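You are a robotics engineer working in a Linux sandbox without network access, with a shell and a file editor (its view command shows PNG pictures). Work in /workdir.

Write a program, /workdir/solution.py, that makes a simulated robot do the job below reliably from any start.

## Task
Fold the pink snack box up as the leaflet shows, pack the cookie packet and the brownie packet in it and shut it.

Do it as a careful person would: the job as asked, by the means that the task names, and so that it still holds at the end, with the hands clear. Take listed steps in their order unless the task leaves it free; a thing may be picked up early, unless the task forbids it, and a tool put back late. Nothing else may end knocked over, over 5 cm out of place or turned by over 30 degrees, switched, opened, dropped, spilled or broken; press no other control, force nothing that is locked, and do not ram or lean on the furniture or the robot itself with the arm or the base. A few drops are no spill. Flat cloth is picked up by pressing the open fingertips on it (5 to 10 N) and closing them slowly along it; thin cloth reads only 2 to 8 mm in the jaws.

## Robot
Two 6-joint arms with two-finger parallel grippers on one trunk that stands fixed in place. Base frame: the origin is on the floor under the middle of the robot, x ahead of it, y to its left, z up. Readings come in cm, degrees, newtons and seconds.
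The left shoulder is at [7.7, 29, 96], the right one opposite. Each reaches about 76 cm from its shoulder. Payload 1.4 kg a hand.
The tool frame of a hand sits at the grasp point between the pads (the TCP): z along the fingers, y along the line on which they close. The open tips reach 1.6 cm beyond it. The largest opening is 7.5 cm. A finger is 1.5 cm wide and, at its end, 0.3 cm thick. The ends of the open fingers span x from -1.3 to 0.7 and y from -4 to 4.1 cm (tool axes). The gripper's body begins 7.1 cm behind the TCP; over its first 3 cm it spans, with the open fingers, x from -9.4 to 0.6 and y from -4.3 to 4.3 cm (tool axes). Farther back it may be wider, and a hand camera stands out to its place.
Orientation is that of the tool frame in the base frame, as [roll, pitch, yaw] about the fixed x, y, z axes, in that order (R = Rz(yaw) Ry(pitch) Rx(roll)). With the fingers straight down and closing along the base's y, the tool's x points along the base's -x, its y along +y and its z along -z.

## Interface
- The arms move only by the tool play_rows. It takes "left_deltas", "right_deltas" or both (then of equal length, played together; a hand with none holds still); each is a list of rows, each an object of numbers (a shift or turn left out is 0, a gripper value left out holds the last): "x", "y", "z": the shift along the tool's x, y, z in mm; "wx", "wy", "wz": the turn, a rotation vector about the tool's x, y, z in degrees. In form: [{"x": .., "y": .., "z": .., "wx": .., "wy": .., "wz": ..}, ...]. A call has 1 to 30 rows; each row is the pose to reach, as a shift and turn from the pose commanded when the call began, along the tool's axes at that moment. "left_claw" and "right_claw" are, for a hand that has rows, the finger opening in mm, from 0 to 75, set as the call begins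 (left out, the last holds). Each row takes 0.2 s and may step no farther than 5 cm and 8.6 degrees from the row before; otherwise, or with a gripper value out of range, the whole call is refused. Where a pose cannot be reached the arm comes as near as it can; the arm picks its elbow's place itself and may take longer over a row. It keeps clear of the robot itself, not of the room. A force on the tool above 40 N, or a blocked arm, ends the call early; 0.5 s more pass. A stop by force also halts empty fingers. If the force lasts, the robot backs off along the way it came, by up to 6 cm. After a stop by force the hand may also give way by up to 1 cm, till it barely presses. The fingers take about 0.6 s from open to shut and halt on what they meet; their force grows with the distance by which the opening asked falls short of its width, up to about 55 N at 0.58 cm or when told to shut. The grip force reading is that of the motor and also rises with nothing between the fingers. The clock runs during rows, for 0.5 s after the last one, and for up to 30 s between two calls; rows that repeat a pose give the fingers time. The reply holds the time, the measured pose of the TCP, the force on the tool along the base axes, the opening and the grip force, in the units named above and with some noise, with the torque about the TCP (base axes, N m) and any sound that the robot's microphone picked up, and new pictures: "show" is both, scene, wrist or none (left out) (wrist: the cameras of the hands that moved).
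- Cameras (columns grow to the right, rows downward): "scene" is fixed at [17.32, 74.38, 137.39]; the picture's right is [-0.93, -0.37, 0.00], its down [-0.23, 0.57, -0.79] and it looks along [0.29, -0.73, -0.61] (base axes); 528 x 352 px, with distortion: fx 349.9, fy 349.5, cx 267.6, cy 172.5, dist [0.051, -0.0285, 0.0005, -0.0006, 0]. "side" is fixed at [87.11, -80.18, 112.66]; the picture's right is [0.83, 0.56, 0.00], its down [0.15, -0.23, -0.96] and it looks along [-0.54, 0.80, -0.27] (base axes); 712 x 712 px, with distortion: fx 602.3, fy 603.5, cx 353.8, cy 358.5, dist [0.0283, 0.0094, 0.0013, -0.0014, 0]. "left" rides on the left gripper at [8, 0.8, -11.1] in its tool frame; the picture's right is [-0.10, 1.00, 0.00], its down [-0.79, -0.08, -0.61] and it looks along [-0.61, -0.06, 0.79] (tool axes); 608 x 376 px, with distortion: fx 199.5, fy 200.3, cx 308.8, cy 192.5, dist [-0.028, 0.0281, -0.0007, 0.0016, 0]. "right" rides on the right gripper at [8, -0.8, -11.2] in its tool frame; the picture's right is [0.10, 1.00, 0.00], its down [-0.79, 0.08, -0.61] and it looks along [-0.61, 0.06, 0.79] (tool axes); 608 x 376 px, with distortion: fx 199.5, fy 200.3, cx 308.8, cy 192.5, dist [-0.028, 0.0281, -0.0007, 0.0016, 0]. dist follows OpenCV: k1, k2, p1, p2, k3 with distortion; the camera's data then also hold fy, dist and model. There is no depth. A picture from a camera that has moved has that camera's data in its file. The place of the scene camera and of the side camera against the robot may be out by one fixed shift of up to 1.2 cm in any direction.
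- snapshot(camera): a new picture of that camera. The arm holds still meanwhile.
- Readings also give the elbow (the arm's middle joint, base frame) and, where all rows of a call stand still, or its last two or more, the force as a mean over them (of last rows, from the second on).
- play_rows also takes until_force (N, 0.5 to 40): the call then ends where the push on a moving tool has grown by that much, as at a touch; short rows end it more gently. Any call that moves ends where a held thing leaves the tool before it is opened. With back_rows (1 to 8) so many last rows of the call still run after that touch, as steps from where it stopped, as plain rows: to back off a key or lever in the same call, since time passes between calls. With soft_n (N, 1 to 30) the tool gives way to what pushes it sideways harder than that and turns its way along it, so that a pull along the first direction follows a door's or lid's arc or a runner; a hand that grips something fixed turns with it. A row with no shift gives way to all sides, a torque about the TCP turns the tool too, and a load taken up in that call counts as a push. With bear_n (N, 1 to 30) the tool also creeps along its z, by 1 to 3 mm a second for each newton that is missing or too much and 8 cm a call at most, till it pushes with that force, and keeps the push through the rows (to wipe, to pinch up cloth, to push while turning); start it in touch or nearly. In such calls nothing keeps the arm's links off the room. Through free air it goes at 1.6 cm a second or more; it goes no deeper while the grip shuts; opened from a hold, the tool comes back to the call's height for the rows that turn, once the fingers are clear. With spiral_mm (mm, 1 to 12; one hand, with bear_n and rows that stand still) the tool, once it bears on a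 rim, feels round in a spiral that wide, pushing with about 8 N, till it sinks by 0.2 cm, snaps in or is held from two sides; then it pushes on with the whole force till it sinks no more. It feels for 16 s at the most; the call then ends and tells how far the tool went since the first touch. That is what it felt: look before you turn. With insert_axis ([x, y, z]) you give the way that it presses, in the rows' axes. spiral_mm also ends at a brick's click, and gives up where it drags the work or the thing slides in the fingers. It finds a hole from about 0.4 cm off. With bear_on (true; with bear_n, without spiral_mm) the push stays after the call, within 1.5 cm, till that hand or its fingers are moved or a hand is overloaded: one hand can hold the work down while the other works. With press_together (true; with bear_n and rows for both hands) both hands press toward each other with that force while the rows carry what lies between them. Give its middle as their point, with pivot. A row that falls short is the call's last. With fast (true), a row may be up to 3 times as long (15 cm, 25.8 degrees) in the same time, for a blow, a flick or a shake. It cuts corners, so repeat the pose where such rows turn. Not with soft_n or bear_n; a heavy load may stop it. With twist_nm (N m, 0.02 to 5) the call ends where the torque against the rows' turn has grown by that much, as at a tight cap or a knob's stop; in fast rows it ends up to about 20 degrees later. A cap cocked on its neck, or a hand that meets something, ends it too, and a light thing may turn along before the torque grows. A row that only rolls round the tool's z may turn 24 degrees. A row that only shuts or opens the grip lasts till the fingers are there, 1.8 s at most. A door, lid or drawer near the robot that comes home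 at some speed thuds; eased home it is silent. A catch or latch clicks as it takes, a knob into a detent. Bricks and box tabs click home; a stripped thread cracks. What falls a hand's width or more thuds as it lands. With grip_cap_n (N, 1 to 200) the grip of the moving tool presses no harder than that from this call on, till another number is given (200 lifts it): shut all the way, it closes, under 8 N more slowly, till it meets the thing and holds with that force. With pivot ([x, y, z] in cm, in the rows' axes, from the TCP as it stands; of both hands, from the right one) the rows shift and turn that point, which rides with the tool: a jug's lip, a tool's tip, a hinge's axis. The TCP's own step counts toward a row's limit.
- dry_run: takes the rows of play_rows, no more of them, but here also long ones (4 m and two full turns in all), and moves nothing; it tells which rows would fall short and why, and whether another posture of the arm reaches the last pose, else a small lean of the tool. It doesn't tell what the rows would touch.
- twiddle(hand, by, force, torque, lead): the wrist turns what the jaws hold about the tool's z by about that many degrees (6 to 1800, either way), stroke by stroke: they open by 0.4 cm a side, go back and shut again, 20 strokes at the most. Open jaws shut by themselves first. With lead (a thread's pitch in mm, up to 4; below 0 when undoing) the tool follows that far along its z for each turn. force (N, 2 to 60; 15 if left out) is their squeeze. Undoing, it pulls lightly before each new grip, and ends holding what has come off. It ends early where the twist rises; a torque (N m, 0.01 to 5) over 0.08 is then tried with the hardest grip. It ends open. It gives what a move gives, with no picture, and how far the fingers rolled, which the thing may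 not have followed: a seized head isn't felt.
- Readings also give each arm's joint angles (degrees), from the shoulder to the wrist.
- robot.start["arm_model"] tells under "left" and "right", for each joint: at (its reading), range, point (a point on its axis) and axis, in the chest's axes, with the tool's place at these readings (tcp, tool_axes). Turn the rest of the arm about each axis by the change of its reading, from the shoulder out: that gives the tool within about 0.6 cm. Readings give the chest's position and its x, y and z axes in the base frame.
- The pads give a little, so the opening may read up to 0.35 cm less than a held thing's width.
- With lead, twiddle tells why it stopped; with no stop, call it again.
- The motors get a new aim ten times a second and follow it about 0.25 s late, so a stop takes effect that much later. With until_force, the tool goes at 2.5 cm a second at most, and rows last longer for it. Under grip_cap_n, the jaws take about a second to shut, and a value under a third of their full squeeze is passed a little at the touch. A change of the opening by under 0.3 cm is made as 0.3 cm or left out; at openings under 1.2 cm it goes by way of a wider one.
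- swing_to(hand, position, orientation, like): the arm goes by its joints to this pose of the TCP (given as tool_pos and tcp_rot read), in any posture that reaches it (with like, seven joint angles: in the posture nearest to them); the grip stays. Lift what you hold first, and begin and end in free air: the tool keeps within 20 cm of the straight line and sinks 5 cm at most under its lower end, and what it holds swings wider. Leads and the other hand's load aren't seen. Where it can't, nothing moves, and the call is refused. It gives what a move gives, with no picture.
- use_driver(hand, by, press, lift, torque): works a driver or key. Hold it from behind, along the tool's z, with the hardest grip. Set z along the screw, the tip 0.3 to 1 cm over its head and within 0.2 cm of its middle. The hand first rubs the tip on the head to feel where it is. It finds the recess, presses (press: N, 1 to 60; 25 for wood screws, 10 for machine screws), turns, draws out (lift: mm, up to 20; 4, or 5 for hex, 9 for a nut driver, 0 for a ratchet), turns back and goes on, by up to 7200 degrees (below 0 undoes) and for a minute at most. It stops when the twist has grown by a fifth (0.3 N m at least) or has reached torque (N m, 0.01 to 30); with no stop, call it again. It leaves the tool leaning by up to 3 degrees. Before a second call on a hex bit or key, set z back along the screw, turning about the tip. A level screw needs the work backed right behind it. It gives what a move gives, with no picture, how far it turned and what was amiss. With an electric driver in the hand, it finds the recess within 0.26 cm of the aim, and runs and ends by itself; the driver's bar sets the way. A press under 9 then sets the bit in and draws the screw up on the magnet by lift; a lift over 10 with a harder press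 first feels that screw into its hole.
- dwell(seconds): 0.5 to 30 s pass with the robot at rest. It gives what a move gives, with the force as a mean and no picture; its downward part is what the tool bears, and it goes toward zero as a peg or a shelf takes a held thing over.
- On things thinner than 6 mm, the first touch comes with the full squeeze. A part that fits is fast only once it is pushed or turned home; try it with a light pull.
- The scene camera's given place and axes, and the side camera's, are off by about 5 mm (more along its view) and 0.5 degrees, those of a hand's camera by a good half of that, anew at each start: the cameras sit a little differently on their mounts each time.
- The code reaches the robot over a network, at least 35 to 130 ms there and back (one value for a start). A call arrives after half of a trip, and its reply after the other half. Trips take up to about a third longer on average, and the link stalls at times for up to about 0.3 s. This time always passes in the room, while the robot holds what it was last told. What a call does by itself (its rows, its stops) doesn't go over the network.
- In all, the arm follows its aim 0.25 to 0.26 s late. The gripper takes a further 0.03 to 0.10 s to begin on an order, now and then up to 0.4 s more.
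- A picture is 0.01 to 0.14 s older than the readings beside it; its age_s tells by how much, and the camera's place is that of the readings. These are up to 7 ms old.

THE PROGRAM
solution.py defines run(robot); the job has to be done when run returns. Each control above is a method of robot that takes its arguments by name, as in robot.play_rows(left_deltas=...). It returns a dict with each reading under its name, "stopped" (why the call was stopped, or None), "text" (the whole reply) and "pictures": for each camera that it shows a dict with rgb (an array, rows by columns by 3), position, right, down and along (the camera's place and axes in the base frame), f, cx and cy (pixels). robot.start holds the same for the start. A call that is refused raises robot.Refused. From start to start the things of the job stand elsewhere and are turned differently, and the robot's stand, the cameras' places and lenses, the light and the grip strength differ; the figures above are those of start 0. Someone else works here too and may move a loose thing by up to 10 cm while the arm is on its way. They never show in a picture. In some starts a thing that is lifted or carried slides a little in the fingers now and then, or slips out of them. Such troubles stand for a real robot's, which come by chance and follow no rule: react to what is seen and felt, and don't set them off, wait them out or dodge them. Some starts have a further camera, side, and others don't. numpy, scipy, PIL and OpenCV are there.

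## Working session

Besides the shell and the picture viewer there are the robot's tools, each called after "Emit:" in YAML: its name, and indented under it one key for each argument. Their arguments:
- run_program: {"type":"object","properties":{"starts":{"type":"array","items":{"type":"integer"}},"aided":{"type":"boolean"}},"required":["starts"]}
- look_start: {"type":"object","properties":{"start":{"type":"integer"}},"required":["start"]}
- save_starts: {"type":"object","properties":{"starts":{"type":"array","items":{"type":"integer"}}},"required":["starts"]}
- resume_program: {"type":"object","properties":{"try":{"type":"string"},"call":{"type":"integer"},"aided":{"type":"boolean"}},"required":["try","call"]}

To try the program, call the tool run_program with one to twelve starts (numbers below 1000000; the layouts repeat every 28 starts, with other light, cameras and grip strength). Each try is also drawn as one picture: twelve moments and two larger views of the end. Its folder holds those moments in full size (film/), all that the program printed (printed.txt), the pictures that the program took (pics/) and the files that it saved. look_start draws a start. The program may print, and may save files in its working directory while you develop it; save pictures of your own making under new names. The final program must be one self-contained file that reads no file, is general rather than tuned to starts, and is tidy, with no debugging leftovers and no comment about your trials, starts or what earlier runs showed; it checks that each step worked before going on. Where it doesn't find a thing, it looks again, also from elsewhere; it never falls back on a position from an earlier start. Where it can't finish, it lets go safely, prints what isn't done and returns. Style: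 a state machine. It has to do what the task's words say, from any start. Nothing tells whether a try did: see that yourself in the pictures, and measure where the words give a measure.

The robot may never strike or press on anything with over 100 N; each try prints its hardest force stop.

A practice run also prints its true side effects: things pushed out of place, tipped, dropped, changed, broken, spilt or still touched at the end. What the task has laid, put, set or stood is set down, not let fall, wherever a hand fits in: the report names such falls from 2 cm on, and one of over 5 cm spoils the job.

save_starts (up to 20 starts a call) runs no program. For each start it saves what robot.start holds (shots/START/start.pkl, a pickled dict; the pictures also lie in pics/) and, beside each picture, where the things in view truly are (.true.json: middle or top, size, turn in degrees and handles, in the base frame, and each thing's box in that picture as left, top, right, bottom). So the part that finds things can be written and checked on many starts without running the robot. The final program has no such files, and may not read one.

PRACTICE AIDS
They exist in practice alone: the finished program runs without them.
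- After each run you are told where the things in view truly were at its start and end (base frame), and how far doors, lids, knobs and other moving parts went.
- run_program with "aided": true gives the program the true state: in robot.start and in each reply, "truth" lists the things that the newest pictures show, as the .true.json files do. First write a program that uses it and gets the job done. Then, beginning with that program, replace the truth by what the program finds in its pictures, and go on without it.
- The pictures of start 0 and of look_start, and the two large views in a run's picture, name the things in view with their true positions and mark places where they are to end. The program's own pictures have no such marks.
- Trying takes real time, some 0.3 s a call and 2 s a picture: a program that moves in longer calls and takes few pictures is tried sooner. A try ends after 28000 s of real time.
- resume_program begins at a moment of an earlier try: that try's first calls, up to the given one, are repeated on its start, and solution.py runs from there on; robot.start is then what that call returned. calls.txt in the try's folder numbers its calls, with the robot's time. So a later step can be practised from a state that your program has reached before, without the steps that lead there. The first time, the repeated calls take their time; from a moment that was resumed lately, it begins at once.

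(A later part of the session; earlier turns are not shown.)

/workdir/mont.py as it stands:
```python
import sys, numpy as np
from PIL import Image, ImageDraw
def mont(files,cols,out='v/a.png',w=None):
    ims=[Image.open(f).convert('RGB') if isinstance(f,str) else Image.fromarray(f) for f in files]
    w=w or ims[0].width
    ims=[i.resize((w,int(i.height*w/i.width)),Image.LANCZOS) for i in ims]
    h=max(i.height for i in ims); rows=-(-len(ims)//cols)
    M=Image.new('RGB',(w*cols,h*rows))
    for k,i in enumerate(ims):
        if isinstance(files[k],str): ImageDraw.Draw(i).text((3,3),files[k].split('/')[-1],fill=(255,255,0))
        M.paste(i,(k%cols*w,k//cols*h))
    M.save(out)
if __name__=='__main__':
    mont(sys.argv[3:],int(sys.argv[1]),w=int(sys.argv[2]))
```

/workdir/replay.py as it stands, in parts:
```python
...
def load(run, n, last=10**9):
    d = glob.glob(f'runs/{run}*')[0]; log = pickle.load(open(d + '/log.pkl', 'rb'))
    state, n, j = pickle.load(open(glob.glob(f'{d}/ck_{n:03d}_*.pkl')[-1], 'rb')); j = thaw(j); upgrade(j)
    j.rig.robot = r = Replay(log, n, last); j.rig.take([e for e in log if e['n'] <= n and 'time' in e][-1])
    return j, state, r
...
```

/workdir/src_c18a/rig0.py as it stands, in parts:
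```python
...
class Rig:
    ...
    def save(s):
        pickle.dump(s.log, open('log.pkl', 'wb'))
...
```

```bash
cd /workdir && sed -n '87,124p;319,410p;434,492p' src/see.py; grep -n "SNACK\|BOARD" src/model.py; grep -h "^18 spot\|^[0-9]* spot.* r .*" runs/04*/out.txt | grep "^1[6-9] " | awk '{print $3,$5}' | sort -k1,1 -k2,2n | awk '{printf "%s%s ", ($1!=p? "\n" $1 ": ":""), $2; p=$1}'
```

```text
def without_glare(im):
    """The picture with the card's red restored where its pink fades smoothly into white."""
    r, g, b = cv2.GaussianBlur(im, (0, 0), 0.8).transpose(2, 0, 1)
    bright, pale = (r > 246) & (np.abs(b / (g + 1) - 0.96) < 0.08), g > 0.85 * r
    count, labels = cv2.connectedComponents((bright & (np.hypot(*np.gradient(g)) < 6)).astype(np.uint8))
    pink, size = np.bincount(labels[~pale], minlength=count), np.bincount(labels.ravel())
    card = ((pink > 200) & (pink > 0.08 * size))[labels] & (labels > 0)
    glare = (cv2.dilate((card & pale).astype(np.uint8), np.ones((5, 5))) > 0) & (im[..., 0] > 235)
    im[glare, 0] = np.maximum(im[glare, 0], im[glare, 1] / 0.8)
    return im


def colour_masks(im, near):
    """Where the card and the two wrappers show; from afar their print and their surroundings blur into them."""
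    r, g, b = im[..., 0] + 1, im[..., 1] + 1, im[..., 2] + 1
    dim, red = (40, 0.43) if near else (70, 0.58)
    masks = {'box': (r > dim) & (g < 0.88 * r) & (g > 0.42 * r) & (b > 0.85 * g) & (b < 1.03 * r),
             'cookie': (r > 1.4 * dim) & (g > 0.66 * r) & (g < 1.1 * r) & (b < 0.62 * g),
             'brownie': (r > dim) & (g < red * r) & (b < 0.92 * red * r) & (b > 0.68 * g - 4) & (b < 1.1 * g + 4)}
    return {name: mask.astype(np.float32) for name, mask in masks.items()}


def match(evidence, outlines, cell, turns):
    """The share of a shape that the evidence fills at its best place, that place and the shape's turn there."""
    half, best = math.ceil(np.linalg.norm(np.vstack(outlines), axis=1).max() / cell) + 5, (-1.0, None, None)
    for turn in turns:
        shape = np.zeros((2 * half + 1,) * 2, np.uint8)
        for outline in outlines:
            cv2.fillPoly(shape, [np.round((outline @ rot(UP, -turn)[:2, :2] / cell + half) * 8).astype(np.int32)], 1, shift=3)
        around = cv2.dilate(shape, np.ones((9, 9), np.uint8)) - shape
        score = sum(cv2.filter2D(image, -1, kernel.astype(np.float32) / shape.sum(), borderType=cv2.BORDER_CONSTANT)
                    for image, kernel in ((evidence, shape), (-np.maximum(evidence, 0), around)))
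        _, share, _, place = cv2.minMaxLoc(cv2.GaussianBlur(score, (0, 0), 1.2))
        if share > best[0]:
            best = share, (np.array(place) - len(evidence) // 2) * cell, turn
    return best


    def agreement(self, views, nudges, x):
        """How many more of the rim points and of the picture's cells show as this estimate has them than don't."""
        frames, score = self.frames(x), 0.0
        for view, nudge in zip(views, nudges):
            T = self.camera(view, x, nudge)
            rim = self.rim(view, T, frames, x[self.FOLD])
            if len(rim.point):
                d, found = self.seek(view, rim, np.full(len(rim.point), 4.0))
                score += (rim.weight * (1.5 * found * np.exp(-(d / 3) ** 2) - 0.5)).sum()
            covered = first_hit(frames, T[:3, 3], apply(T, view.cell_rays))[0] >= 0
            score += 0.7 * sample(view.evidence, view.cells).ravel() @ covered
        return score

    def search(self, views):
        """A fit, for which each fold that is in doubt and does not show as expected is tried at all other angles."""
        fit = self.fit(views)
        for name in [n for n in HINGES if self.doubt(n) > 3.5]:
            i, x, carried, scores = self.index(name), fit['x'].copy(), CARRIES[NAMES.index(name)], {}
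            if fit['agreed'] @ carried > 0.75 * max(fit['seen'] @ carried, 12):
                continue
            for x[i] in np.arange(-40 if 'ear' in name else -8, 94 if name == 'lid' else 140, 3.5):
                scores[x[i]] = self.agreement(views, fit['nudges'], x) - min(abs(x[i] - self.x[i]) / self.doubt(name), 6)
            best = max(scores, key=scores.get)
            if abs(best - fit['x'][i]) > 3 and scores[best] > self.agreement(views, fit['nudges'], fit['x']) + 1:
                self.forget(i, best, 3.5)
                fit = self.fit(views)
        fit['score'] = self.agreement(views, fit['nudges'], fit['x'])
        return fit

    def recognise(self, views, otherwise):
        """The best fit that starts from the estimate or one of these other states; if it is poor, from farther off."""
        x, P = self.x, self.P

        def attempt(state, loose=False, lost=False):
            self.x, self.P = x.copy(), P.copy()
            self.suppose(state)
            if lost:
                self.x = self.hunt(views)
            if loose:
                self.loosen(1.5, 5)
                self.expect(8.0, **{n: self.angle(n) for n in HINGES if self.doubt(n) > 0.3})
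            return self.search(views)
        score = operator.itemgetter('score')
        fit = max((attempt(state) for state in (x, *otherwise)), key=score)
        for enough, states, lost in ((0.7, [fit['x']], False), (0.62, (x, *otherwise), True)):
            if fit['share'] < enough:
                again = max((attempt(state, True, lost) for state in states), key=score)
                fit = again if again['score'] > fit['score'] + 8 else fit
        self.x, self.P = x, P
        return fit

    def accept(self, fit, views):
        self.x, self.P = fit['x'], fit['P']
        for view, nudge in zip(views, fit['nudges']):
            view.nudge = nudge

    def locate(self, views, name, plane, reach, cell, turns):
        """The pose on this plane at which the flat blank or a packet shows best, and the share of it that shows."""
        xs = cell * np.arange(-round(reach / cell), round(reach / cell) + 1)
        X = apply(plane, np.stack(np.broadcast_arrays(xs, xs[:, None], 0.0), -1))
        votes, voters, points = np.zeros(X.shape[:2], np.float32), 0, X.reshape(-1, 3)
        gap = 0.6 if name == 'box' else 1.2
        for view in views:
            T = self.camera(view)
            u = view.project(T, X)
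            shown = (sample(view.colours[name], u) > 0.5) & view.within(u, 1)
            shown = cv2.morphologyEx(shown.astype(np.uint8), cv2.MORPH_CLOSE, np.ones((round(gap / cell) * 2 + 1,) * 2)) > 0
            covered = hidden(view.balls, T[:3, 3], points)
            if name != 'box':
                covered |= first_hit(self.frames(), T[:3, 3], points)[1] < 0.99
            seen = view.within(u, 1) & ~covered.reshape(shown.shape)
            votes += np.where(shown, 1, -0.5 * seen)
            voters = voters + (shown | seen)
        share, place, turn = match((votes / np.maximum(voters, 1)).astype(np.float32),
                                   OUTLINE if name == 'box' else [SNACK_OUTLINE], cell, turns)
        return plane @ pose(rot(UP, turn), (*place, 0)), share

    def hunt(self, views, reach=12, turn=44):
        """The estimate with the box shifted and turned so that it covers the most pink in these views."""
        F = (inv(pose(rot(UP, self.x[self.PLACE][2]), (*self.x[self.PLACE][:2], 0))) @ self.frames())[FACE_PANEL]
        X = np.einsum('nij,nj->ni', F[:, :3, :3], FACE_POINT) + F[:, :3, 3]
        x = self.x.copy()
        for shift, twist in ((reach, turn), (reach / 5, turn / 4)):
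            places = x[self.PLACE] + grid(*[np.linspace(-shift, shift, 13)] * 2, np.linspace(-twist, twist, 9))
            P = (X @ (1, 1j, 0)) * np.exp(1j * np.radians(places[:, 2:])) + (places[:, :2] @ (1, 1j))[:, None]
            P, score = np.stack(np.broadcast_arrays(P.real, P.imag, X[:, 2]), -1), 0
            for view in views:
                u = view.project(self.camera(view), P)
                score = score + (sample(view.evidence, u) * view.within(u, 1)).mean(1)
            x[self.PLACE] = places[(score - 0.02 * np.abs((places - x[self.PLACE]) / (reach, reach, turn)).sum(1)).argmax()]
        return x

class Table:
    """A map of the table top: its front edge, and how far each square centimetre is from what stands on it."""
    CELLS = np.stack(np.meshgrid(np.arange(10.0, 100), np.arange(-70.0, 70), indexing='ij'), -1)
    TALL, OVERHANG = 24.0, 3.5

    def __init__(self, world, views, board):
        X = np.insert(self.CELLS, 2, world.x[World.TABLE], -1)
        x, y = X[..., 0], X[..., 1]
        card = panel_gaps(world.frames(), np.insert(X.reshape(-1, 3), 3, 0, 1)).min(0).reshape(x.shape)
        around = (card > 2.5) & (card < 6) & (x > world.box()[0, 3] - 4)
        votes = np.array([self.cloth(view, world.camera(view), X, around) for view in views]) * (card > 1.5)
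        cloth = votes.sum(0) / np.maximum(np.abs(votes).sum(0), 1)
        steps = np.convolve(cloth[:, np.abs(y[0] - 15) < 35].sum(1), np.r_[np.ones(5), -np.ones(5)], 'same')
        self.edge = x[steps[:35].argmax(), 0]
        tidy = lambda mask, how: cv2.morphologyEx(mask.astype(np.uint8), how, np.ones((5, 5))) > 0
        bare = tidy(tidy((votes > 0).any(0) & (cloth > -0.45) | (card < 1.5), cv2.MORPH_CLOSE), cv2.MORPH_OPEN)
        labels = cv2.connectedComponents(bare.astype(np.uint8))[1]
        bare = labels == labels.flat[card.argmin()]
        tall = tidy(~bare & (y > np.percentile(y[bare], 2)), cv2.MORPH_OPEN) & (x > self.edge + 25)
        beside = np.abs(apply(inv(board), X)[..., :2]) - BOARD_HALF
        self.to_board = (np.linalg.norm(np.maximum(beside, 0), axis=-1) + np.minimum(beside.max(-1), 0)).astype(np.float32)
        self.to_tall = self.distances(tall & (self.to_board > 5))
        self.bare, self.steps, self.votes = bare, steps, votes  #D

    @staticmethod
    def cloth(view, T, X, around):
        """1 where this view shows the colour and the pattern of the table cloth, -1 where something else."""
        size, u = X.shape[1::-1], view.project(T, cv2.resize(X, None, fx=3, fy=3))
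        coarse = lambda image: cv2.blur(cv2.resize(image, size, interpolation=cv2.INTER_AREA), (3, 3))
        rgb = sample(view.rgb, u).astype(np.float32)
        light = np.log(rgb.sum(-1) + 24)
        pattern = np.abs(cv2.GaussianBlur(light, (0, 0), 0.7) - cv2.GaussianBlur(light, (0, 0), 2.2))
        u = u[1::3, 1::3]
        seen = view.within(u) & ~hidden(view.balls, T[:3, 3], X.reshape(-1, 3)).reshape(around.shape)
        sharp = np.minimum(*(np.linalg.norm(np.gradient(u, axis=i), axis=-1) for i in (0, 1))) > 2
        around = around & seen
        if around.sum() < 100:
            return 0 * seen
        colour = np.log(coarse(rgb) + 8)
        colour -= np.median(colour[around], axis=0)
        light = colour.mean(-1)
        hue = np.linalg.norm(colour - light[..., None], axis=-1)
        alike = (hue < np.clip(3.5 * np.median(hue[around]), 0.09, 0.17)) & (np.abs(light + 0.05) < 0.45)
        patterned = coarse((pattern > 0.4 * np.median(coarse(pattern)[around])).astype(np.float32)) > 0.4
        return seen * np.where(alike & patterned, 1, -1 * sharp)

    @staticmethod
    def distances(mask):
        outside, within = (cv2.distanceTransform(m.astype(np.uint8), cv2.DIST_L2, 0) for m in (~mask, mask))
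        return np.minimum(np.where(mask, 0.5 - within, outside - 0.5), 99).astype(np.float32)

    def at(self, distances, P):
        return sample(distances, np.reshape(P[..., 1::-1] - self.CELLS[0, 0, ::-1], (-1, P.shape[-2], 2))).reshape(P.shape[:-1])

    def gaps(self, balls, top):
        """The gaps between these balls and the tall things, which may overhang, for a table top at this height."""
        height = balls[:, 2] - top
        beside = self.at(self.to_tall, balls) - np.clip(height + balls[:, 3] - 4, 0, self.OVERHANG)
        return np.hypot(np.maximum(beside, 0), np.maximum(height - self.TALL, 0)) - balls[:, 3]
146:SNACKS = ('cookie', 'brownie')
147:SNACK_OUTLINE = np.array([(-2.6, -5.0), (2.6, -5.0), (2.6, 5.0), (-2.6, 5.0)])
148:SNACK_BALLS = np.array([(x, y, 0, 1.2) for x in (-1.5, 1.5) for y in (-3.9, -1.3, 1.3, 3.9)])
149:SNACK_MIDDLE, BOARD, BOARD_HALF = 1.05, 0.6, np.array([8.5, 7.0])

brownie: 0.32 0.33 0.33 0.35 0.38 0.39 0.40 0.41 0.41 0.42 0.43 0.44 0.45 0.46 0.46 0.46 0.48 0.50 0.50 0.51 0.52 0.52 0.53 0.53 0.53 0.54 0.54 0.54 0.56 0.57 0.57 0.59 0.60 0.66 
cookie: 0.24 0.34 0.39 0.40 0.40 0.44 0.44 0.45 0.48 0.48 0.50 0.50 0.51 0.56 0.57 0.57 0.57 0.58 0.58 0.59 0.61 0.62 0.62 0.63 0.63 0.63 0.63 0.63 0.64 0.65 0.65 0.65 0.66 0.68 0.70 
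```

```bash
cd /workdir && python3 - <<'E'
import pickle
from PIL import Image
L=pickle.load(open('runs/043_start176/log.pkl','rb'))
for e in L:
    if e['n'] in (18,16,9): 
        for k,p in e['pictures'].items(): Image.fromarray(p['rgb']).save(f'v/p{e["n"]}.png')
E
python3 mont.py 3 520 v/p18.png v/p16.png v/p9.png runs/043_start188/map188.png runs/043_start173/map173.png runs/043_start190/o069_left.jpg
```

```text
(no output)
```

View /workdir/v/a.png

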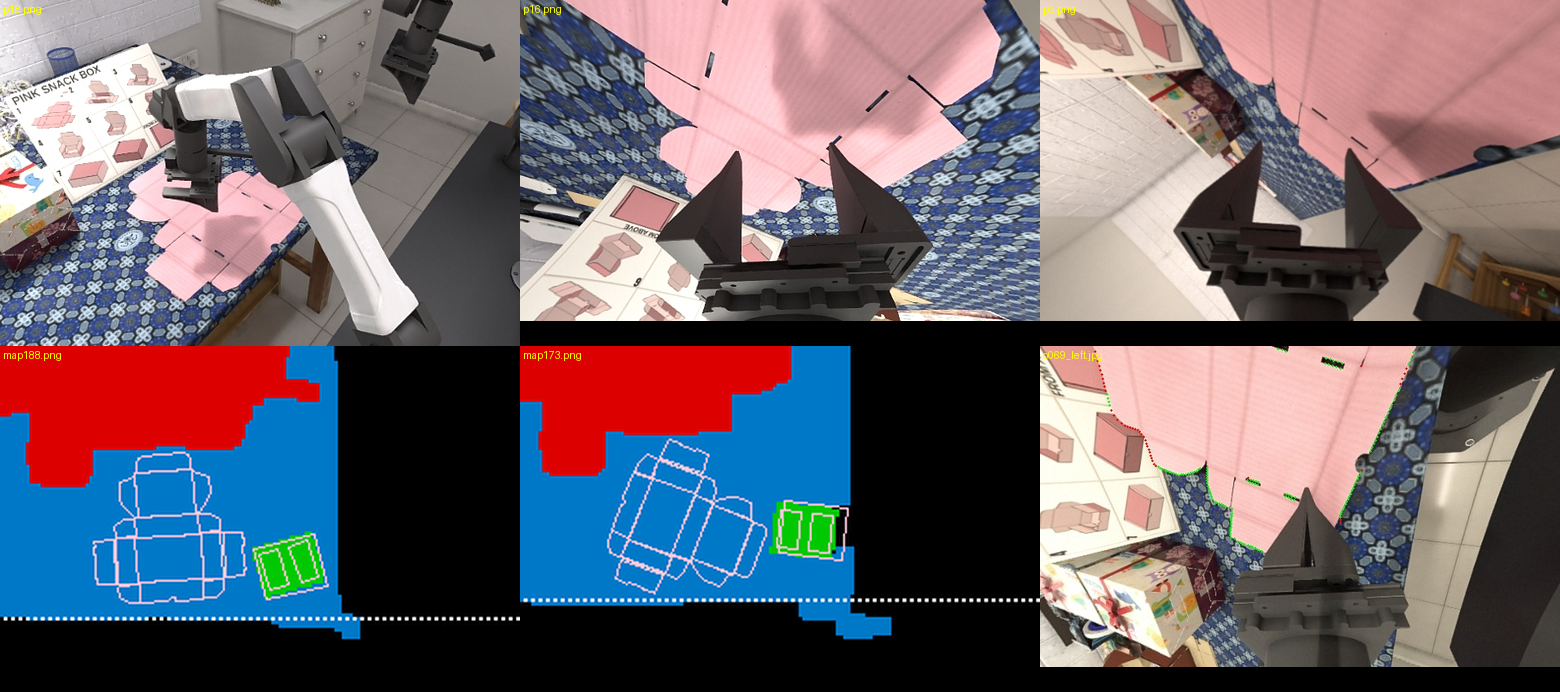

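```bash
cd /workdir; wc -l src/*.py; grep -n "^    def \|^def \|^class " src/job.py
```

```text
   383 src/arm.py
   131 src/dev.py
    25 src/dev0.py
     8 src/devv.py
  1557 src/job.py
   140 src/kin.py
   183 src/model.py
    67 src/rig0.py
   492 src/see.py
  2986 total
9:def heading(azimuth, dip):
13:def azimuth(v):
17:def hands(azimuths, dips, roll=30):
22:def placed(point, R, at=TIP, force=ORIGIN):
27:def lowest(R):
33:def against(frames, push, angle, R):
47:def between(keys, values, at):
54:def cheapest(costs, links):
67:def span(a, b, size):
71:def ramp(angles, values):
80:def shoved(places):
102:class Job:
103:    def __init__(self, robot):
109:    def step(self, point, R, at=TIP, force=ORIGIN):
114:    def imagine(self, place=None, tip=None, **angles):
126:    def supposing(self, x):
139:    def frames(self, **changes):
142:    def level(self):
146:    def choose(self, side, options, other=None):
166:    def plan_push(self, side, push, keys, first=None):
207:    def push_step(self, push, angle, axes, loaded=False):
211:    def pusher(self, side, push, keys, first=None):
216:    def wait(self, seconds):
220:    def look(self, *cameras, otherwise=(), least=0.4, shift=2.8):
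231:    def vantage(self, side, X, shows=None):
247:    def survey(self, side, names, otherwise=(), least=0.4):
258:    def press(self, side, step, force, above=2.5):
265:    def unpress(self, side):
269:    def shut_on(self, side, name):
275:    def grip_pose(self, side):
278:    def carry(self, states, speed=5.0, turn=25.0, riders=(), grips=None):
290:    def let_go(self, *sides, opening=2.5, back=5.5):
297:    def begin(self):
301:    def find_blank(self):
320:    def calibrate(self):
339:    def map_table(self):
356:    def park(self, *sides):
361:    def ear_step(self, ear, axes, angle, inside=0.0, below=0.0, force=ORIGIN):
369:    def ear_pinches(self, ear):
372:    def handle_cost(self, ear):
379:    def plan_ear(self):
408:    def lift_ear(self):
444:    def plan_shoves(self):
465:    def shove_blank(self):
494:    def crowding(self, places, x, margin):
506:    def places(self, yaw, slope, x, margin):
517:    def way_to(self, yaw, slope, x=None, margin=1.2, worth=1.0):
526:    def way(self, goal, x):
537:    def is_at(self, place):
540:    def pinches(self, name, depths, places, leans):
548:    def take(self, side, name, G, opening=PINCH_OPENING, depth=3.0):
564:    def fixed(self):
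568:    def take_side(self, side, states):
574:    def flat_place(self):
579:    def tipped(self, place, tip, front, back=2.0):
585:    def place_blank(self):
629:    def fork(state, force):
633:    def prop_lid(self):
656:    def raise_front(self):
684:    def hold_down(self, side, points, states, force, above=2.5):
692:    def raise_back(self):
717:    def set_back(self):
741:    def hold(self, side, force=7.0):
745:    def plan_grip(self, side, name, places, states, opening):
754:    def take_front(self):
782:    def slide(self, holder, way, *riders):
792:    def make_room(self, side, plan, enough=2.0):
813:    def fold_ear(self, side, ear, top, seconds):
834:    def fold_ears(self):
845:    def feel_front(self, side):
851:    def straighten(self, side, angle=88.0):
859:    def hand_over(self):
868:    def square_back(self):
883:    def rolled(self, s):
888:    def bent(self, name, angle):
895:    def roll_axes(self, roll, lean):
901:    def rolling(self, roll, angle, force=0.0):
914:    def roll_poses(self, roll, angles, force):
917:    def roll_over(self, rolls, angles, force, lift=0.0):
928:    def fold_side(self):
987:    def squeeze(self, side, path, force, opening=0):
991:    def close_wall(self, side, home):
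1006:    def lock_side(self):
1047:    def place_box(self):
1072:    def mind_snacks(self, *others):
1077:    def note(self, name, T):
1084:    def lying(self, T):
1091:    def spot(self, name, view):
1101:    def find_snack(self, name):
1117:    def plan_snack(self, name):
1135:    def take_snack(self):
1164:    def set_down(self, side, step):
1173:    def put_snack(self):
1203:    def through(self, **angles):
1208:    def hand_at(self, side, x):
1212:    def pinch_poses(self, name, G, states, others, opening):
1217:    def turn_flaps(self, *legs):
1225:    def fold_wings(self):
1247:    def crease_wings(self):
1280:    def unroll(self, side, roll):
1291:    def fold_tuck(self):
1315:    def hold_ridge(self, states, force):
1328:    def closing(self, lid, tuck):
1332:    def lower_lid(self):
1348:    def expect_lid(self, lid, tuck):
1356:    def straddle(self, R, place, lid, tuck, bend=0.0):
1367:    def tuck_in(self):
1396:    def press_lid(self):
1412:    def check_lid(self):
1427:    def finish(self):
1433:    def withdraw(self):
1446:    def take_stock(self):
1469:    def next_step(self):
1487:    def give_up(self):
1501:    def advance(self, state):
```

```bash
cd /workdir; sed -n '1,420p' src/job.py
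```

```text
# ---------------------------------------------------------------- choosing poses
ORIGIN = np.zeros(3)
PINCH_OPENING = 2.6
CORNERS = np.insert(OUTLINE[0], 2, 0, 1)


def heading(azimuth, dip):
    return np.array([cos(dip) * cos(azimuth), cos(dip) * sin(azimuth), -sin(dip)])


def azimuth(v):
    return math.degrees(math.atan2(v[1], v[0]))


def hands(azimuths, dips, roll=30):
    """Tool axes with the fingers pointing each of these ways, at every roll."""
    return [aim(heading(a, d), heading(a, d - 90)) @ rot(UP, r) for a in azimuths for d in dips for r in range(0, 360, roll)]


def placed(point, R, at=TIP, force=ORIGIN):
    """The step with these axes that has this point of the tool at that point."""
    return Step(pose(R, point - R @ at), force, at)


def lowest(R):
    """The part of the shut fingertips that meets a level surface first."""
    x, y = np.clip(-R[2, :2] / 0.15, -1, 1)
    return np.array([0.75 * x - 0.05, 0.3 * y, 1.6])


def against(frames, push, angle, R):
    """The step at which a finger, its tip behind the push's point, just touches the panels' outside."""
    *point, force = (value(angle) if callable(value) else value for value in (*push.point, push.force))
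    ks = [NAMES.index(n) for n in push.panels]
    F, balls = frames[ks[0]], hand_balls(push.opening)[:FINGER_BALLS]
    finger = -math.copysign(1, R[:, 1] @ F[:3, 2])
    step = placed(apply(F, (*point, 0)), R, TIP + (0, finger * push.opening / 2, 0), F[:3, 2] * force)
    balls = balls[balls[:, 1] * finger > 0] if push.opening else balls
    P = apply(inv(F) @ step.T, balls[:, :3])
    beside = np.maximum((P[:, :2] @ FENCES[ks, :, :2].transpose(0, 2, 1) + FENCES[ks, None, :, 2]).max(-1).min(0), 0)
    over = beside < balls[:, 3]
    return step.moved(-F[:3, 2] * (P[over, 2] + np.sqrt(balls[over, 3] ** 2 - beside[over] ** 2)).max())


def between(keys, values, at):
    """The tool axes at this place between the keys."""
    k = np.interp(at, keys, np.arange(len(keys)))
    i = min(int(k), len(keys) - 2)
    return blend(pose(values[i]), pose(values[i + 1]), k - i)[:3, :3]


def cheapest(costs, links):
    """The cheapest way to pick one of each layer, and what it costs."""
    total, before = costs[0], []
    for cost, link in zip(costs[1:], links):
        ways = total[:, None] + link
        total = cost + ways.min(0)
        before.append(ways.argmin(0))
    chain = [int(total.argmin())]
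    for best in before[::-1]:
        chain.insert(0, int(best[chain[0]]))
    return chain, total.min()


def span(a, b, size):
    return np.linspace(a, b, max(2, math.ceil(abs(b - a) / size) + 1))


def ramp(angles, values):
    return lambda angle: np.interp(angle, angles, values)


# Shoves of the flat blank: a point on a straight edge, the azimuth of the push on the blank, and its length.
SHOVES = [(complex(s * u, v), 90 + s * (inward - 90) + slant, length) for s in (1, -1) for slant in (-20, 0, 20) for length in (5, 10, 15)
          for u, v, inward in ((2.5, -11.5, 90), (6.5, -11.5, 90), (19.9, 0, 180), (12.1, 19, 180), (3, 28, -90), (18, 5.8, -90), (18, -5.8, 90))]


def shoved(places):
    """For each of these places and each shove, the places that the sliding blank takes, and the fingertip's as x + iy."""
    point, way, length = (np.array(column)[:, None] for column in zip(*SHOVES))
    lever, force = point - BLANK_MIDDLE, np.exp(1j * np.radians(way))
    rate = (lever.conj() * force).imag / BLANK_RADIUS ** 2 + 1e-6
    turn = rate * length / np.abs(force + 1j * rate * lever) * np.linspace(0, 1, 5)
    shift = (BLANK_MIDDLE + 1j * force / rate) * (1 - np.exp(1j * turn))
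    before = np.exp(1j * np.radians(places[:, 2, None, None]))
    middle = (places[:, :2] @ (1, 1j))[:, None, None] + before * shift
    return np.stack([middle.real, middle.imag, places[:, 2, None, None] + np.degrees(turn)], -1), middle + before * np.exp(1j * turn) * point


# What is pushed, where, the box's state at each angle, and how hard. With an opening, the panel lies between the
# fingers. Sway lists other angles that the back wall may take meanwhile.
Push = collections.namedtuple('Push', 'panels point state force opening sway', defaults=[0.0, ()])
# A flap that is rolled over: where along its crease, the hand's tilt along it, the camera's side and the first lean.
Roll = collections.namedtuple('Roll', 'flap place tilt camera lean')
# A packet in a hand: the hand's pose on it, its pose to come in the box, and the step at which it was taken.
Cargo = collections.namedtuple('Cargo', 'side name grip slot source')


# ---------------------------------------------------------------- the job
class Job:
    def __init__(self, robot):
        self.rig = Rig(robot)
        self.world = self.rig.world
        self.grips, self.snacks, self.packed, self.views, self.sights, self.locked = {}, {}, {}, [], [], []
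        self.visits, self.cargo, self.roll, self.felt_shut = collections.Counter(), None, None, False

    def step(self, point, R, at=TIP, force=ORIGIN):
        """A step given in the box's frame."""
        B = self.world.box()
        return placed(apply(B, point), B[:3, :3] @ R, np.asarray(at, float), B[:3, :3] @ force)

    def imagine(self, place=None, tip=None, **angles):
        """The estimate as it would be with the box placed, tipped or folded otherwise."""
        x = self.world.x.copy()
        if place is not None:
            x[World.PLACE] = place
        if tip is not None:
            x[World.TIP] = tip
        for name, angle in angles.items():
            x[self.world.index(name)] = angle
        return x

    @contextlib.contextmanager
    def supposing(self, x):
        """Plan as if the box, with the hands that grip it, were in this state."""
        real = self.world.x, {arm: arm.supposed for arm in self.rig.arms.values()}
        for side, name in self.grips.items():
            self.rig.arms[side].supposed = self.world.frames(x)[NAMES.index(name)] @ self.grip_pose(side)
        self.world.x = x
        try:
            yield
        finally:
            self.world.x = real[0]
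            for arm, T in real[1].items():
                arm.supposed = T

    def frames(self, **changes):
        return self.world.frames(self.imagine(**changes))

    def level(self):
        """The axes of the box as it would stand flat on the table."""
        return rot(UP, self.world.x[World.PLACE][2])

    def choose(self, side, options, other=None):
        """Of options (cost, poses, result) the result with the least cost and trouble, and that sum."""
        other = self.rig.arms[OTHER[side]].balls() if other is None else other
        strain = self.rig.arms[side].strain
        bounded = [(cost + max(strain(T) for T, *_ in poses), cost, poses, result) for cost, poses, result in options]
        best, least = None, np.inf
        for bound, cost, poses, result in sorted(bounded, key=lambda option: option[0]):
            if bound >= least:
                break
            worst = 0.0
            for T, opening, frames, *near in poses:
                worst = max(worst, self.rig.trouble(side, T, opening, frames, *near or [other]))
                if cost + worst >= least:
                    break
            else:
                best, least = result, cost + worst
                chosen = poses  #D
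        explain(self, side, least, chosen, other)  #D
        return best, least

    def plan_push(self, side, push, keys, first=None):
        """Tool axes for a push at these angles, so that the arm has room all the way and turns little; and the trouble."""
        arm, other, level = self.rig.arms[side], self.rig.arms[OTHER[side]].balls(), self.level()
        lids, on_lid = [self.frames(back=a) for a in push.sway], CARRIES[NAMES.index('lid')][:, None, None]
        trouble = lambda step, frames: self.rig.trouble(side, step.T, push.opening, [frames] + [np.where(on_lid, F, frames) for F in lids], other)
        layers, costs, joints = [], [], []
        for angle in keys:
            frames, options = self.world.frames(push.state(angle)), []
            normal = frames[NAMES.index(push.panels[0])][:3, 2]
            for R in [first] if first is not None and not layers else PUSH_AXES:
                _, across, facing = normal @ level @ R
                if facing > -0.5 and (abs(across) > 0.65 or not push.opening) or R is first:
                    step = against(frames, push, angle, level @ R)
                    cost = (max(-facing - (0.2 if push.opening else 0.1), facing - 0.75 - 0.25 * abs(normal[2]), 0) / 0.4) ** 2
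                    cost += step.force @ step.force * (1 - facing ** 2) / 40
                    options.append((arm.strain(step.T), cost, step, R, np.sign(across) * push.opening))
            options.sort(key=lambda option: option[0])
            options = options[:max(20, sum(option[0] < 1.5 for option in options))]
            entering = not layers and not push.opening
            costs.append(np.array([cost + max(trouble(step, frames), entering and trouble(step.back(ENTRY), frames))
                                   for _, cost, step, _, _ in options]))
            joints.append([(*solve_arm(side, step.T)[0] * (1, 1, 1, 1, 1, 0.7), 100 * finger) for _, _, step, _, finger in options])
            layers.append([option[3] for option in options])
        links, tried = [(cdist(a, b) / 70) ** 2 for a, b in zip(joints, joints[1:])], {}
        for _ in range(150):
            chain, total = cheapest(costs, links)
            axes = [layer[i] for layer, i in zip(layers, chain)]
            new = [link for link in zip(itertools.count(), chain, chain[1:]) if link not in tried]
            for k, i, j in new:
                worst = max(trouble(self.push_step(push, a, between(keys, axes, a)), self.world.frames(push.state(a)))
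                            for a in np.linspace(keys[k], keys[k + 1], 5)[1:-1])
                tried[k, i, j] = extra = max(2 * worst - costs[k][i] - costs[k + 1][j], 0)
                links[k][i, j] += extra
                if extra > 1:
                    links[k] += 0.1 * extra * np.outer(*(np.exp(-(cdist(q, [q[n]])[:, 0] / 40) ** 2) for q, n in zip(joints[k:], (i, j))))
            if not new:
                break
        explain(self, side, total, [(self.push_step(push, a, between(keys, axes, a)).T, push.opening, self.world.frames(push.state(a))) for a in span(keys[0], keys[-1], 7)], other)  #D
        poses = [(self.push_step(push, a, between(keys, axes, a)), self.world.frames(push.state(a))) for a in span(keys[0], keys[-1], 7)]
        return axes, max(itertools.starmap(trouble, poses + [(poses[0][0].back(ENTRY), poses[0][1])] * (not push.opening)))

    def push_step(self, push, angle, axes, loaded=False):
        step = against(self.world.frames(push.state(angle)), push, angle, self.level() @ axes)
        return step if loaded else step.pushing(ORIGIN)

    def pusher(self, side, push, keys, first=None):
        """A function that gives the steps of this push from one angle to another; only a rising one bears its force."""
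        axes = self.make_room(side, lambda: self.plan_push(side, push, keys, first))
        return lambda a, b: [self.push_step(push, c, between(keys, axes, c), b > a) for c in span(a, b, 7)]

    def wait(self, seconds):
        for part in np.diff(span(0, seconds, 30)):
            self.rig.take(self.rig.robot.dwell(seconds=max(float(part), 0.5)))

    def look(self, *cameras, otherwise=(), least=0.4, shift=2.8):
        """Bring the estimate up to date; gives the share of the box's edges that show where they should."""
        before = apply(self.world.box(), CORNERS)
        fit, self.views = self.rig.look(*cameras, otherwise=otherwise)
        report(self.rig, fit, self.views)  #D
        if fit['seen'].sum() < ENOUGH_SEEN:
            return 0.0
        need(fit['share'] >= least, 'the box is not as it should be')
        need(np.abs(apply(self.world.box(), CORNERS) - before)[:, :2].max() < shift, 'the box has shifted')
        return fit['share']

    def vantage(self, side, X, shows=None):
        """Bring this hand's camera to where it sees these points; shows(eye) tells which of them it would see well."""
        rig, frames = self.rig, self.world.frames()
        arm, other = rig.arms[side], rig.arms[OTHER[side]].balls()
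        middle, lens, options = X.mean(0), self.world.lens[side][:3, 3], []
        now = solve_arm(side, arm.goal.T)[0]
        for R in hands(range(0, 360, 45), (80, 62, 45), 45):
            eye = middle - R @ (-0.25, 0, 0.97) * 23
            T = pose(R, eye - R @ lens)
            if arm.strain(T) < 0.5:
                seen = (first_hit(frames, eye, X)[1] > 0.96) * ~hidden(other, eye, X) * (shows(eye) if shows else 1)
                turn = np.linalg.norm((solve_arm(side, T)[0] - now) * SWEEP)
                options.append((3 * (1 - seen.mean()) + (turn / 60) ** 2 + R[2, 2] + 1, [(T, arm.opening, frames)], T))
        if options:
            rig.travel(side, self.choose(side, options)[0])

    def survey(self, side, names, otherwise=(), least=0.4):
        """Look at these panels from where they show well."""
        mine = np.nonzero(np.isin(RIM_PANEL, [NAMES.index(n) for n in names]))[0][::3]
        F = self.world.frames()[RIM_PANEL[mine]]
        X = np.einsum('nij,nj->ni', F[:, :3, :3], RIM_POINT[mine]) + F[:, :3, 3]
        self.vantage(side, X, lambda eye: np.minimum(np.abs(((X - eye) * F[:, :3, 2]).sum(1)) / 7, 1))
        held = self.grips or any(arm.goal.force.any() for arm in self.rig.arms.values())
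        share = self.look(side, otherwise=otherwise, least=least, shift=2.8 if held else np.inf)
        need(share > 0, 'too little of the box shows')

    # ------------------------------------------------------------ holding
    def press(self, side, step, force, above=2.5):
        """Hold the card down with the shut fingertips."""
        self.rig.travel(side, step.moved(above * UP), 0)
        self.rig.settle(side, 0.25)
        self.rig.move({side: [step.moved(0.2 * UP).pushing(-1.5 * UP), step.pushing(-force * UP)]}, speed=3.5)
        brief(self.rig, side, 'press')  #D

    def unpress(self, side):
        free = self.rig.arms[side].goal.pushing(ORIGIN)
        self.rig.move({side: [free, free.moved(2.5 * UP)]}, speed=6)

    def shut_on(self, side, name):
        self.rig.move({}, claws={side: 0}, rest=2, grip_cap_n=200)
        brief(self.rig, side, 'shut')  #D
        self.grips[side] = name
        need(self.rig.arms[side].opening > 0.1, 'the fingers have missed the card')

    def grip_pose(self, side):
        return inv(self.world.frames()[NAMES.index(self.grips[side])]) @ self.rig.arms[side].pose()

    def carry(self, states, speed=5.0, turn=25.0, riders=(), grips=None):
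        """Take the panels that the hands grip through these states of the box."""
        frames, grips = [self.world.frames(x) for x in states], grips or {side: self.grip_pose(side) for side in self.grips}
        paths = {side: [Step(F[NAMES.index(self.grips[side])] @ G, at=ORIGIN) for F in frames] for side, G in grips.items()}
        for side in riders:
            goal = self.rig.arms[side].goal
            paths[side] = [Step(F[0] @ inv(self.world.box()) @ goal.T, goal.force, goal.at) for F in frames]
        self.rig.move(paths, speed, turn)
        self.world.suppose(states[-1])
        for side in grips: brief(self.rig, side, 'carried')  #D
        need(all(self.rig.arms[side].opening > 0.1 for side in grips), 'the card has slipped out of the fingers')

    def let_go(self, *sides, opening=2.5, back=5.5):
        self.rig.insist({}, claws=dict.fromkeys(sides, opening), grip_cap_n=200)
        self.rig.insist({side: self.rig.arms[side].goal.back(back) for side in sides}, speed=6)
        for side in sides:
            self.grips.pop(side, None)

    # ------------------------------------------------------------ getting to know the table
    def begin(self):
        self.sights = [self.rig.view(camera, self.rig.reply if camera in self.rig.reply.get('pictures', ()) else None) for camera in CAMERAS]
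        return 'find_blank'

    def find_blank(self):
        """Seek the flat blank all over the table, with the fixed camera and, failing that, with all three."""
        world, views = self.world, self.sights[:1]
        for attempt in range(3):
            T, share = world.locate(views, 'box', pose(None, (48, 8, world.x[World.TABLE])), 52, 0.6, range(0, 360, 4))
            if share > 0.5:
                break
            self.park(*list(BASE)[:attempt + 1])
            views = [self.rig.view(camera) for camera in CAMERAS]
        need(share > 0.5, 'the blank is not to be seen')
        place = *T[:2, 3], azimuth(T[:, 0])
        for i, value, spread in zip(itertools.count(World.PLACE.start), place, (3, 3, 4)):
            world.forget(i, value, spread)
        fit = world.fit(views[:1], 12)
        if fit['share'] > 0.6:
            world.accept(fit, views[:1])
        report(self.rig, fit, views[:1])  #D
        return 'calibrate'

    def calibrate(self):
        """Look at the blank with each hand turned three ways; this shows the errors of its joints and its camera."""
        rig = self.rig
        for side in ('right', 'left'):
            self.park(OTHER[side])
            for twist, height, opening in ((0, 12, 7.5), (55, 9, 0), (-55, 9, 7.5)):
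                middle, frames, options = self.world.box()[:3, 3], self.world.frames(), []
                way = azimuth(middle - BASE[side])
                for dip, short in itertools.product((82, 72, 62, 52, 45), (0, 4, 8, 12, 16, 20)):
                    R = aim(heading(way, dip), heading(way, dip + 90)) @ rot(UP, twist)
                    T = pose(R, middle + height * UP - R[:, 0] * (3, 3, 0) - short * heading(way, 0))
                    options.append((((82 - dip) / 50) ** 2 + (short / 8) ** 2, [(T, opening, frames)], T))
                rig.travel(side, self.choose(side, options)[0], opening)
                if self.look(side, least=0, shift=np.inf) < 0.6:
                    self.sights[0] = rig.view('scene')
                    return 'find_blank'
                self.sights += self.views
        return 'map_table'

    def map_table(self):
        """Find the packets, and the room that there is to work in."""
        world = self.world
        plane = pose(None, (48, -5, world.x[World.TABLE] + BOARD + SNACK_MIDDLE))
        self.sights.append(self.rig.view('scene'))
        for name in SNACKS:
            self.snacks[name], share = world.locate(self.sights, name, plane, 42, 0.45, range(0, 180, 12))
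            spotted(self, name, self.sights[3], self.snacks[name], share)  #D
            if share < 0.3:
                self.find_snack(name)
        self.mind_snacks()
        a, b = (T[:3, 3] for T in self.snacks.values())
        self.rig.table, self.sights = Table(world, self.sights, pose(rot(UP, azimuth(b - a)), (a + b) / 2)), []
        mapped(self)  #D
        return 'lift_ear'

    # ------------------------------------------------------------ the first grip
    def park(self, *sides):
        for side in sides:
            if np.linalg.norm(self.rig.arms[side].goal.T[:3, 3] - PARK[side][:3, 3]) > 1:
                self.rig.travel(side, PARK[side])

    def ear_step(self, ear, axes, angle, inside=0.0, below=0.0, force=ORIGIN):
        """The step with the outer finger's face at the end of this ear; the force is along and across the ear."""
        s = SIGN[ear[-1]]
        along, across = np.array([s * cos(angle), 0, sin(angle)]), np.array([-s * sin(angle), 0, cos(angle)])
        point = (s * 8.5, -8.3, 0) + 5.7 * along - (s * inside, 0, below)
        at = (lowest(axes)[0], np.sign(axes[0, 1] * s) * EAR_OPENING / 2, 1.6)
        return self.step(point, axes, at, -force[0] * along + force[1] * across)

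    def ear_pinches(self, ear):
        return [G for G, *_ in self.pinches(ear, (4.3,), (-8.9,), range(-40, 31, 7))]

    def handle_cost(self, ear):
        """How hard it will be for either hand to take this ear once it is bent up."""
        frames = self.frames(**{ear: 55})
        steps = [Step(frames[NAMES.index(ear)] @ G) for G in self.ear_pinches(ear)]
        return min(max(self.rig.trouble(side, step.back(d), PINCH_OPENING, frames, FAR_AWAY) for d in (0, 5.5))
                   for side in BASE for step in steps)

    def plan_ear(self):
        """The ear, the hand and its axes, and the other hand's press, with which the first fold is easiest."""
        plans, flat = [], self.world.frames()
        for ear, side in itertools.product(('ear_fL',) if self.visits['shove_blank'] else ('ear_fL', 'ear_fR'), BASE):
            s, options = SIGN[ear[-1]], []
            for tilt, camera in itertools.product((0, -10, 10, -20, 20, -30, 30), (-1, 1)):
                axes = rot((0, s, 0), 7) @ aim((0, sin(tilt), -cos(tilt)), (0, camera, 0))
                steps = [self.ear_step(ear, axes, a, below=b) for a, b in ((0, -0.2), (100, 1.5), (100, -2))]
                options.append(((tilt / 30) ** 2, [(p.T, EAR_OPENING, flat) for p in steps], (axes, steps)))
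            (axes, steps), cost = self.choose(side, options, FAR_AWAY)
            cost += self.handle_cost(ear) + 50 * (self.world.angle(ear) > 35)
            plans.append((cost + 0.6 * (ear != 'ear_fL') + 0.3 * (side == 'right'), ear, side, axes, steps))
        best, least = None, np.inf
        for cost, ear, side, axes, steps in sorted(plans, key=lambda plan: plan[0]):
            if cost >= least:
                break
            holder, options = OTHER[side], []
            for u, v in itertools.product((2, 5.5), (0, 4.5, 8)):
                point = apply(self.world.box(), (-SIGN[ear[-1]] * u, v - 8.3, CARD))
                way = azimuth(point - BASE[holder])
                for R in hands((way - 40, way, way + 40), (78, 68, 58, 48), 45):
                    step = placed(point, R, lowest(R))
                    options.append((((1 + R[2, 2]) / 0.3) ** 2 + 0.04 * v + 0.02 * u, [(step.pushing(-12 * UP), 0, flat)], (step, v)))
            (step, v), more = self.choose(holder, options, np.vstack([arm_balls(side, p.T, EAR_OPENING) for p in steps]))
            if cost + more < least:
                best, least = (ear, side, axes, step, 10 + 0.6 * v), cost + more
        print('plan_ear', best[:2], round(least, 2), best[2][:, 2], 'holder', apply(inv(self.world.box()) @ best[3].T, TIP), best[3].T[:3, 2])  #D
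        return best, least

    def lift_ear(self):
        """One hand holds the blank down. The other lifts an ear by friction on its end and bends it up as a handle."""
        rig = self.rig
        (ear, side, axes, hold, force), cost = self.plan_ear()
        if cost > 9 and self.visits['shove_blank'] < MOST_VISITS['shove_blank']:
            return 'shove_blank'
        at = functools.partial(self.ear_step, ear, axes)
        self.park(OTHER[side])
        rig.travel(side, at(0, -0.5, -7), EAR_OPENING)
        self.world.loosen(0.3, 1)
        self.look(side, least=0.5)
        self.press(OTHER[side], hold, force)
        rig.move({side: at(0, -0.5, -2.5)}, speed=6)
```

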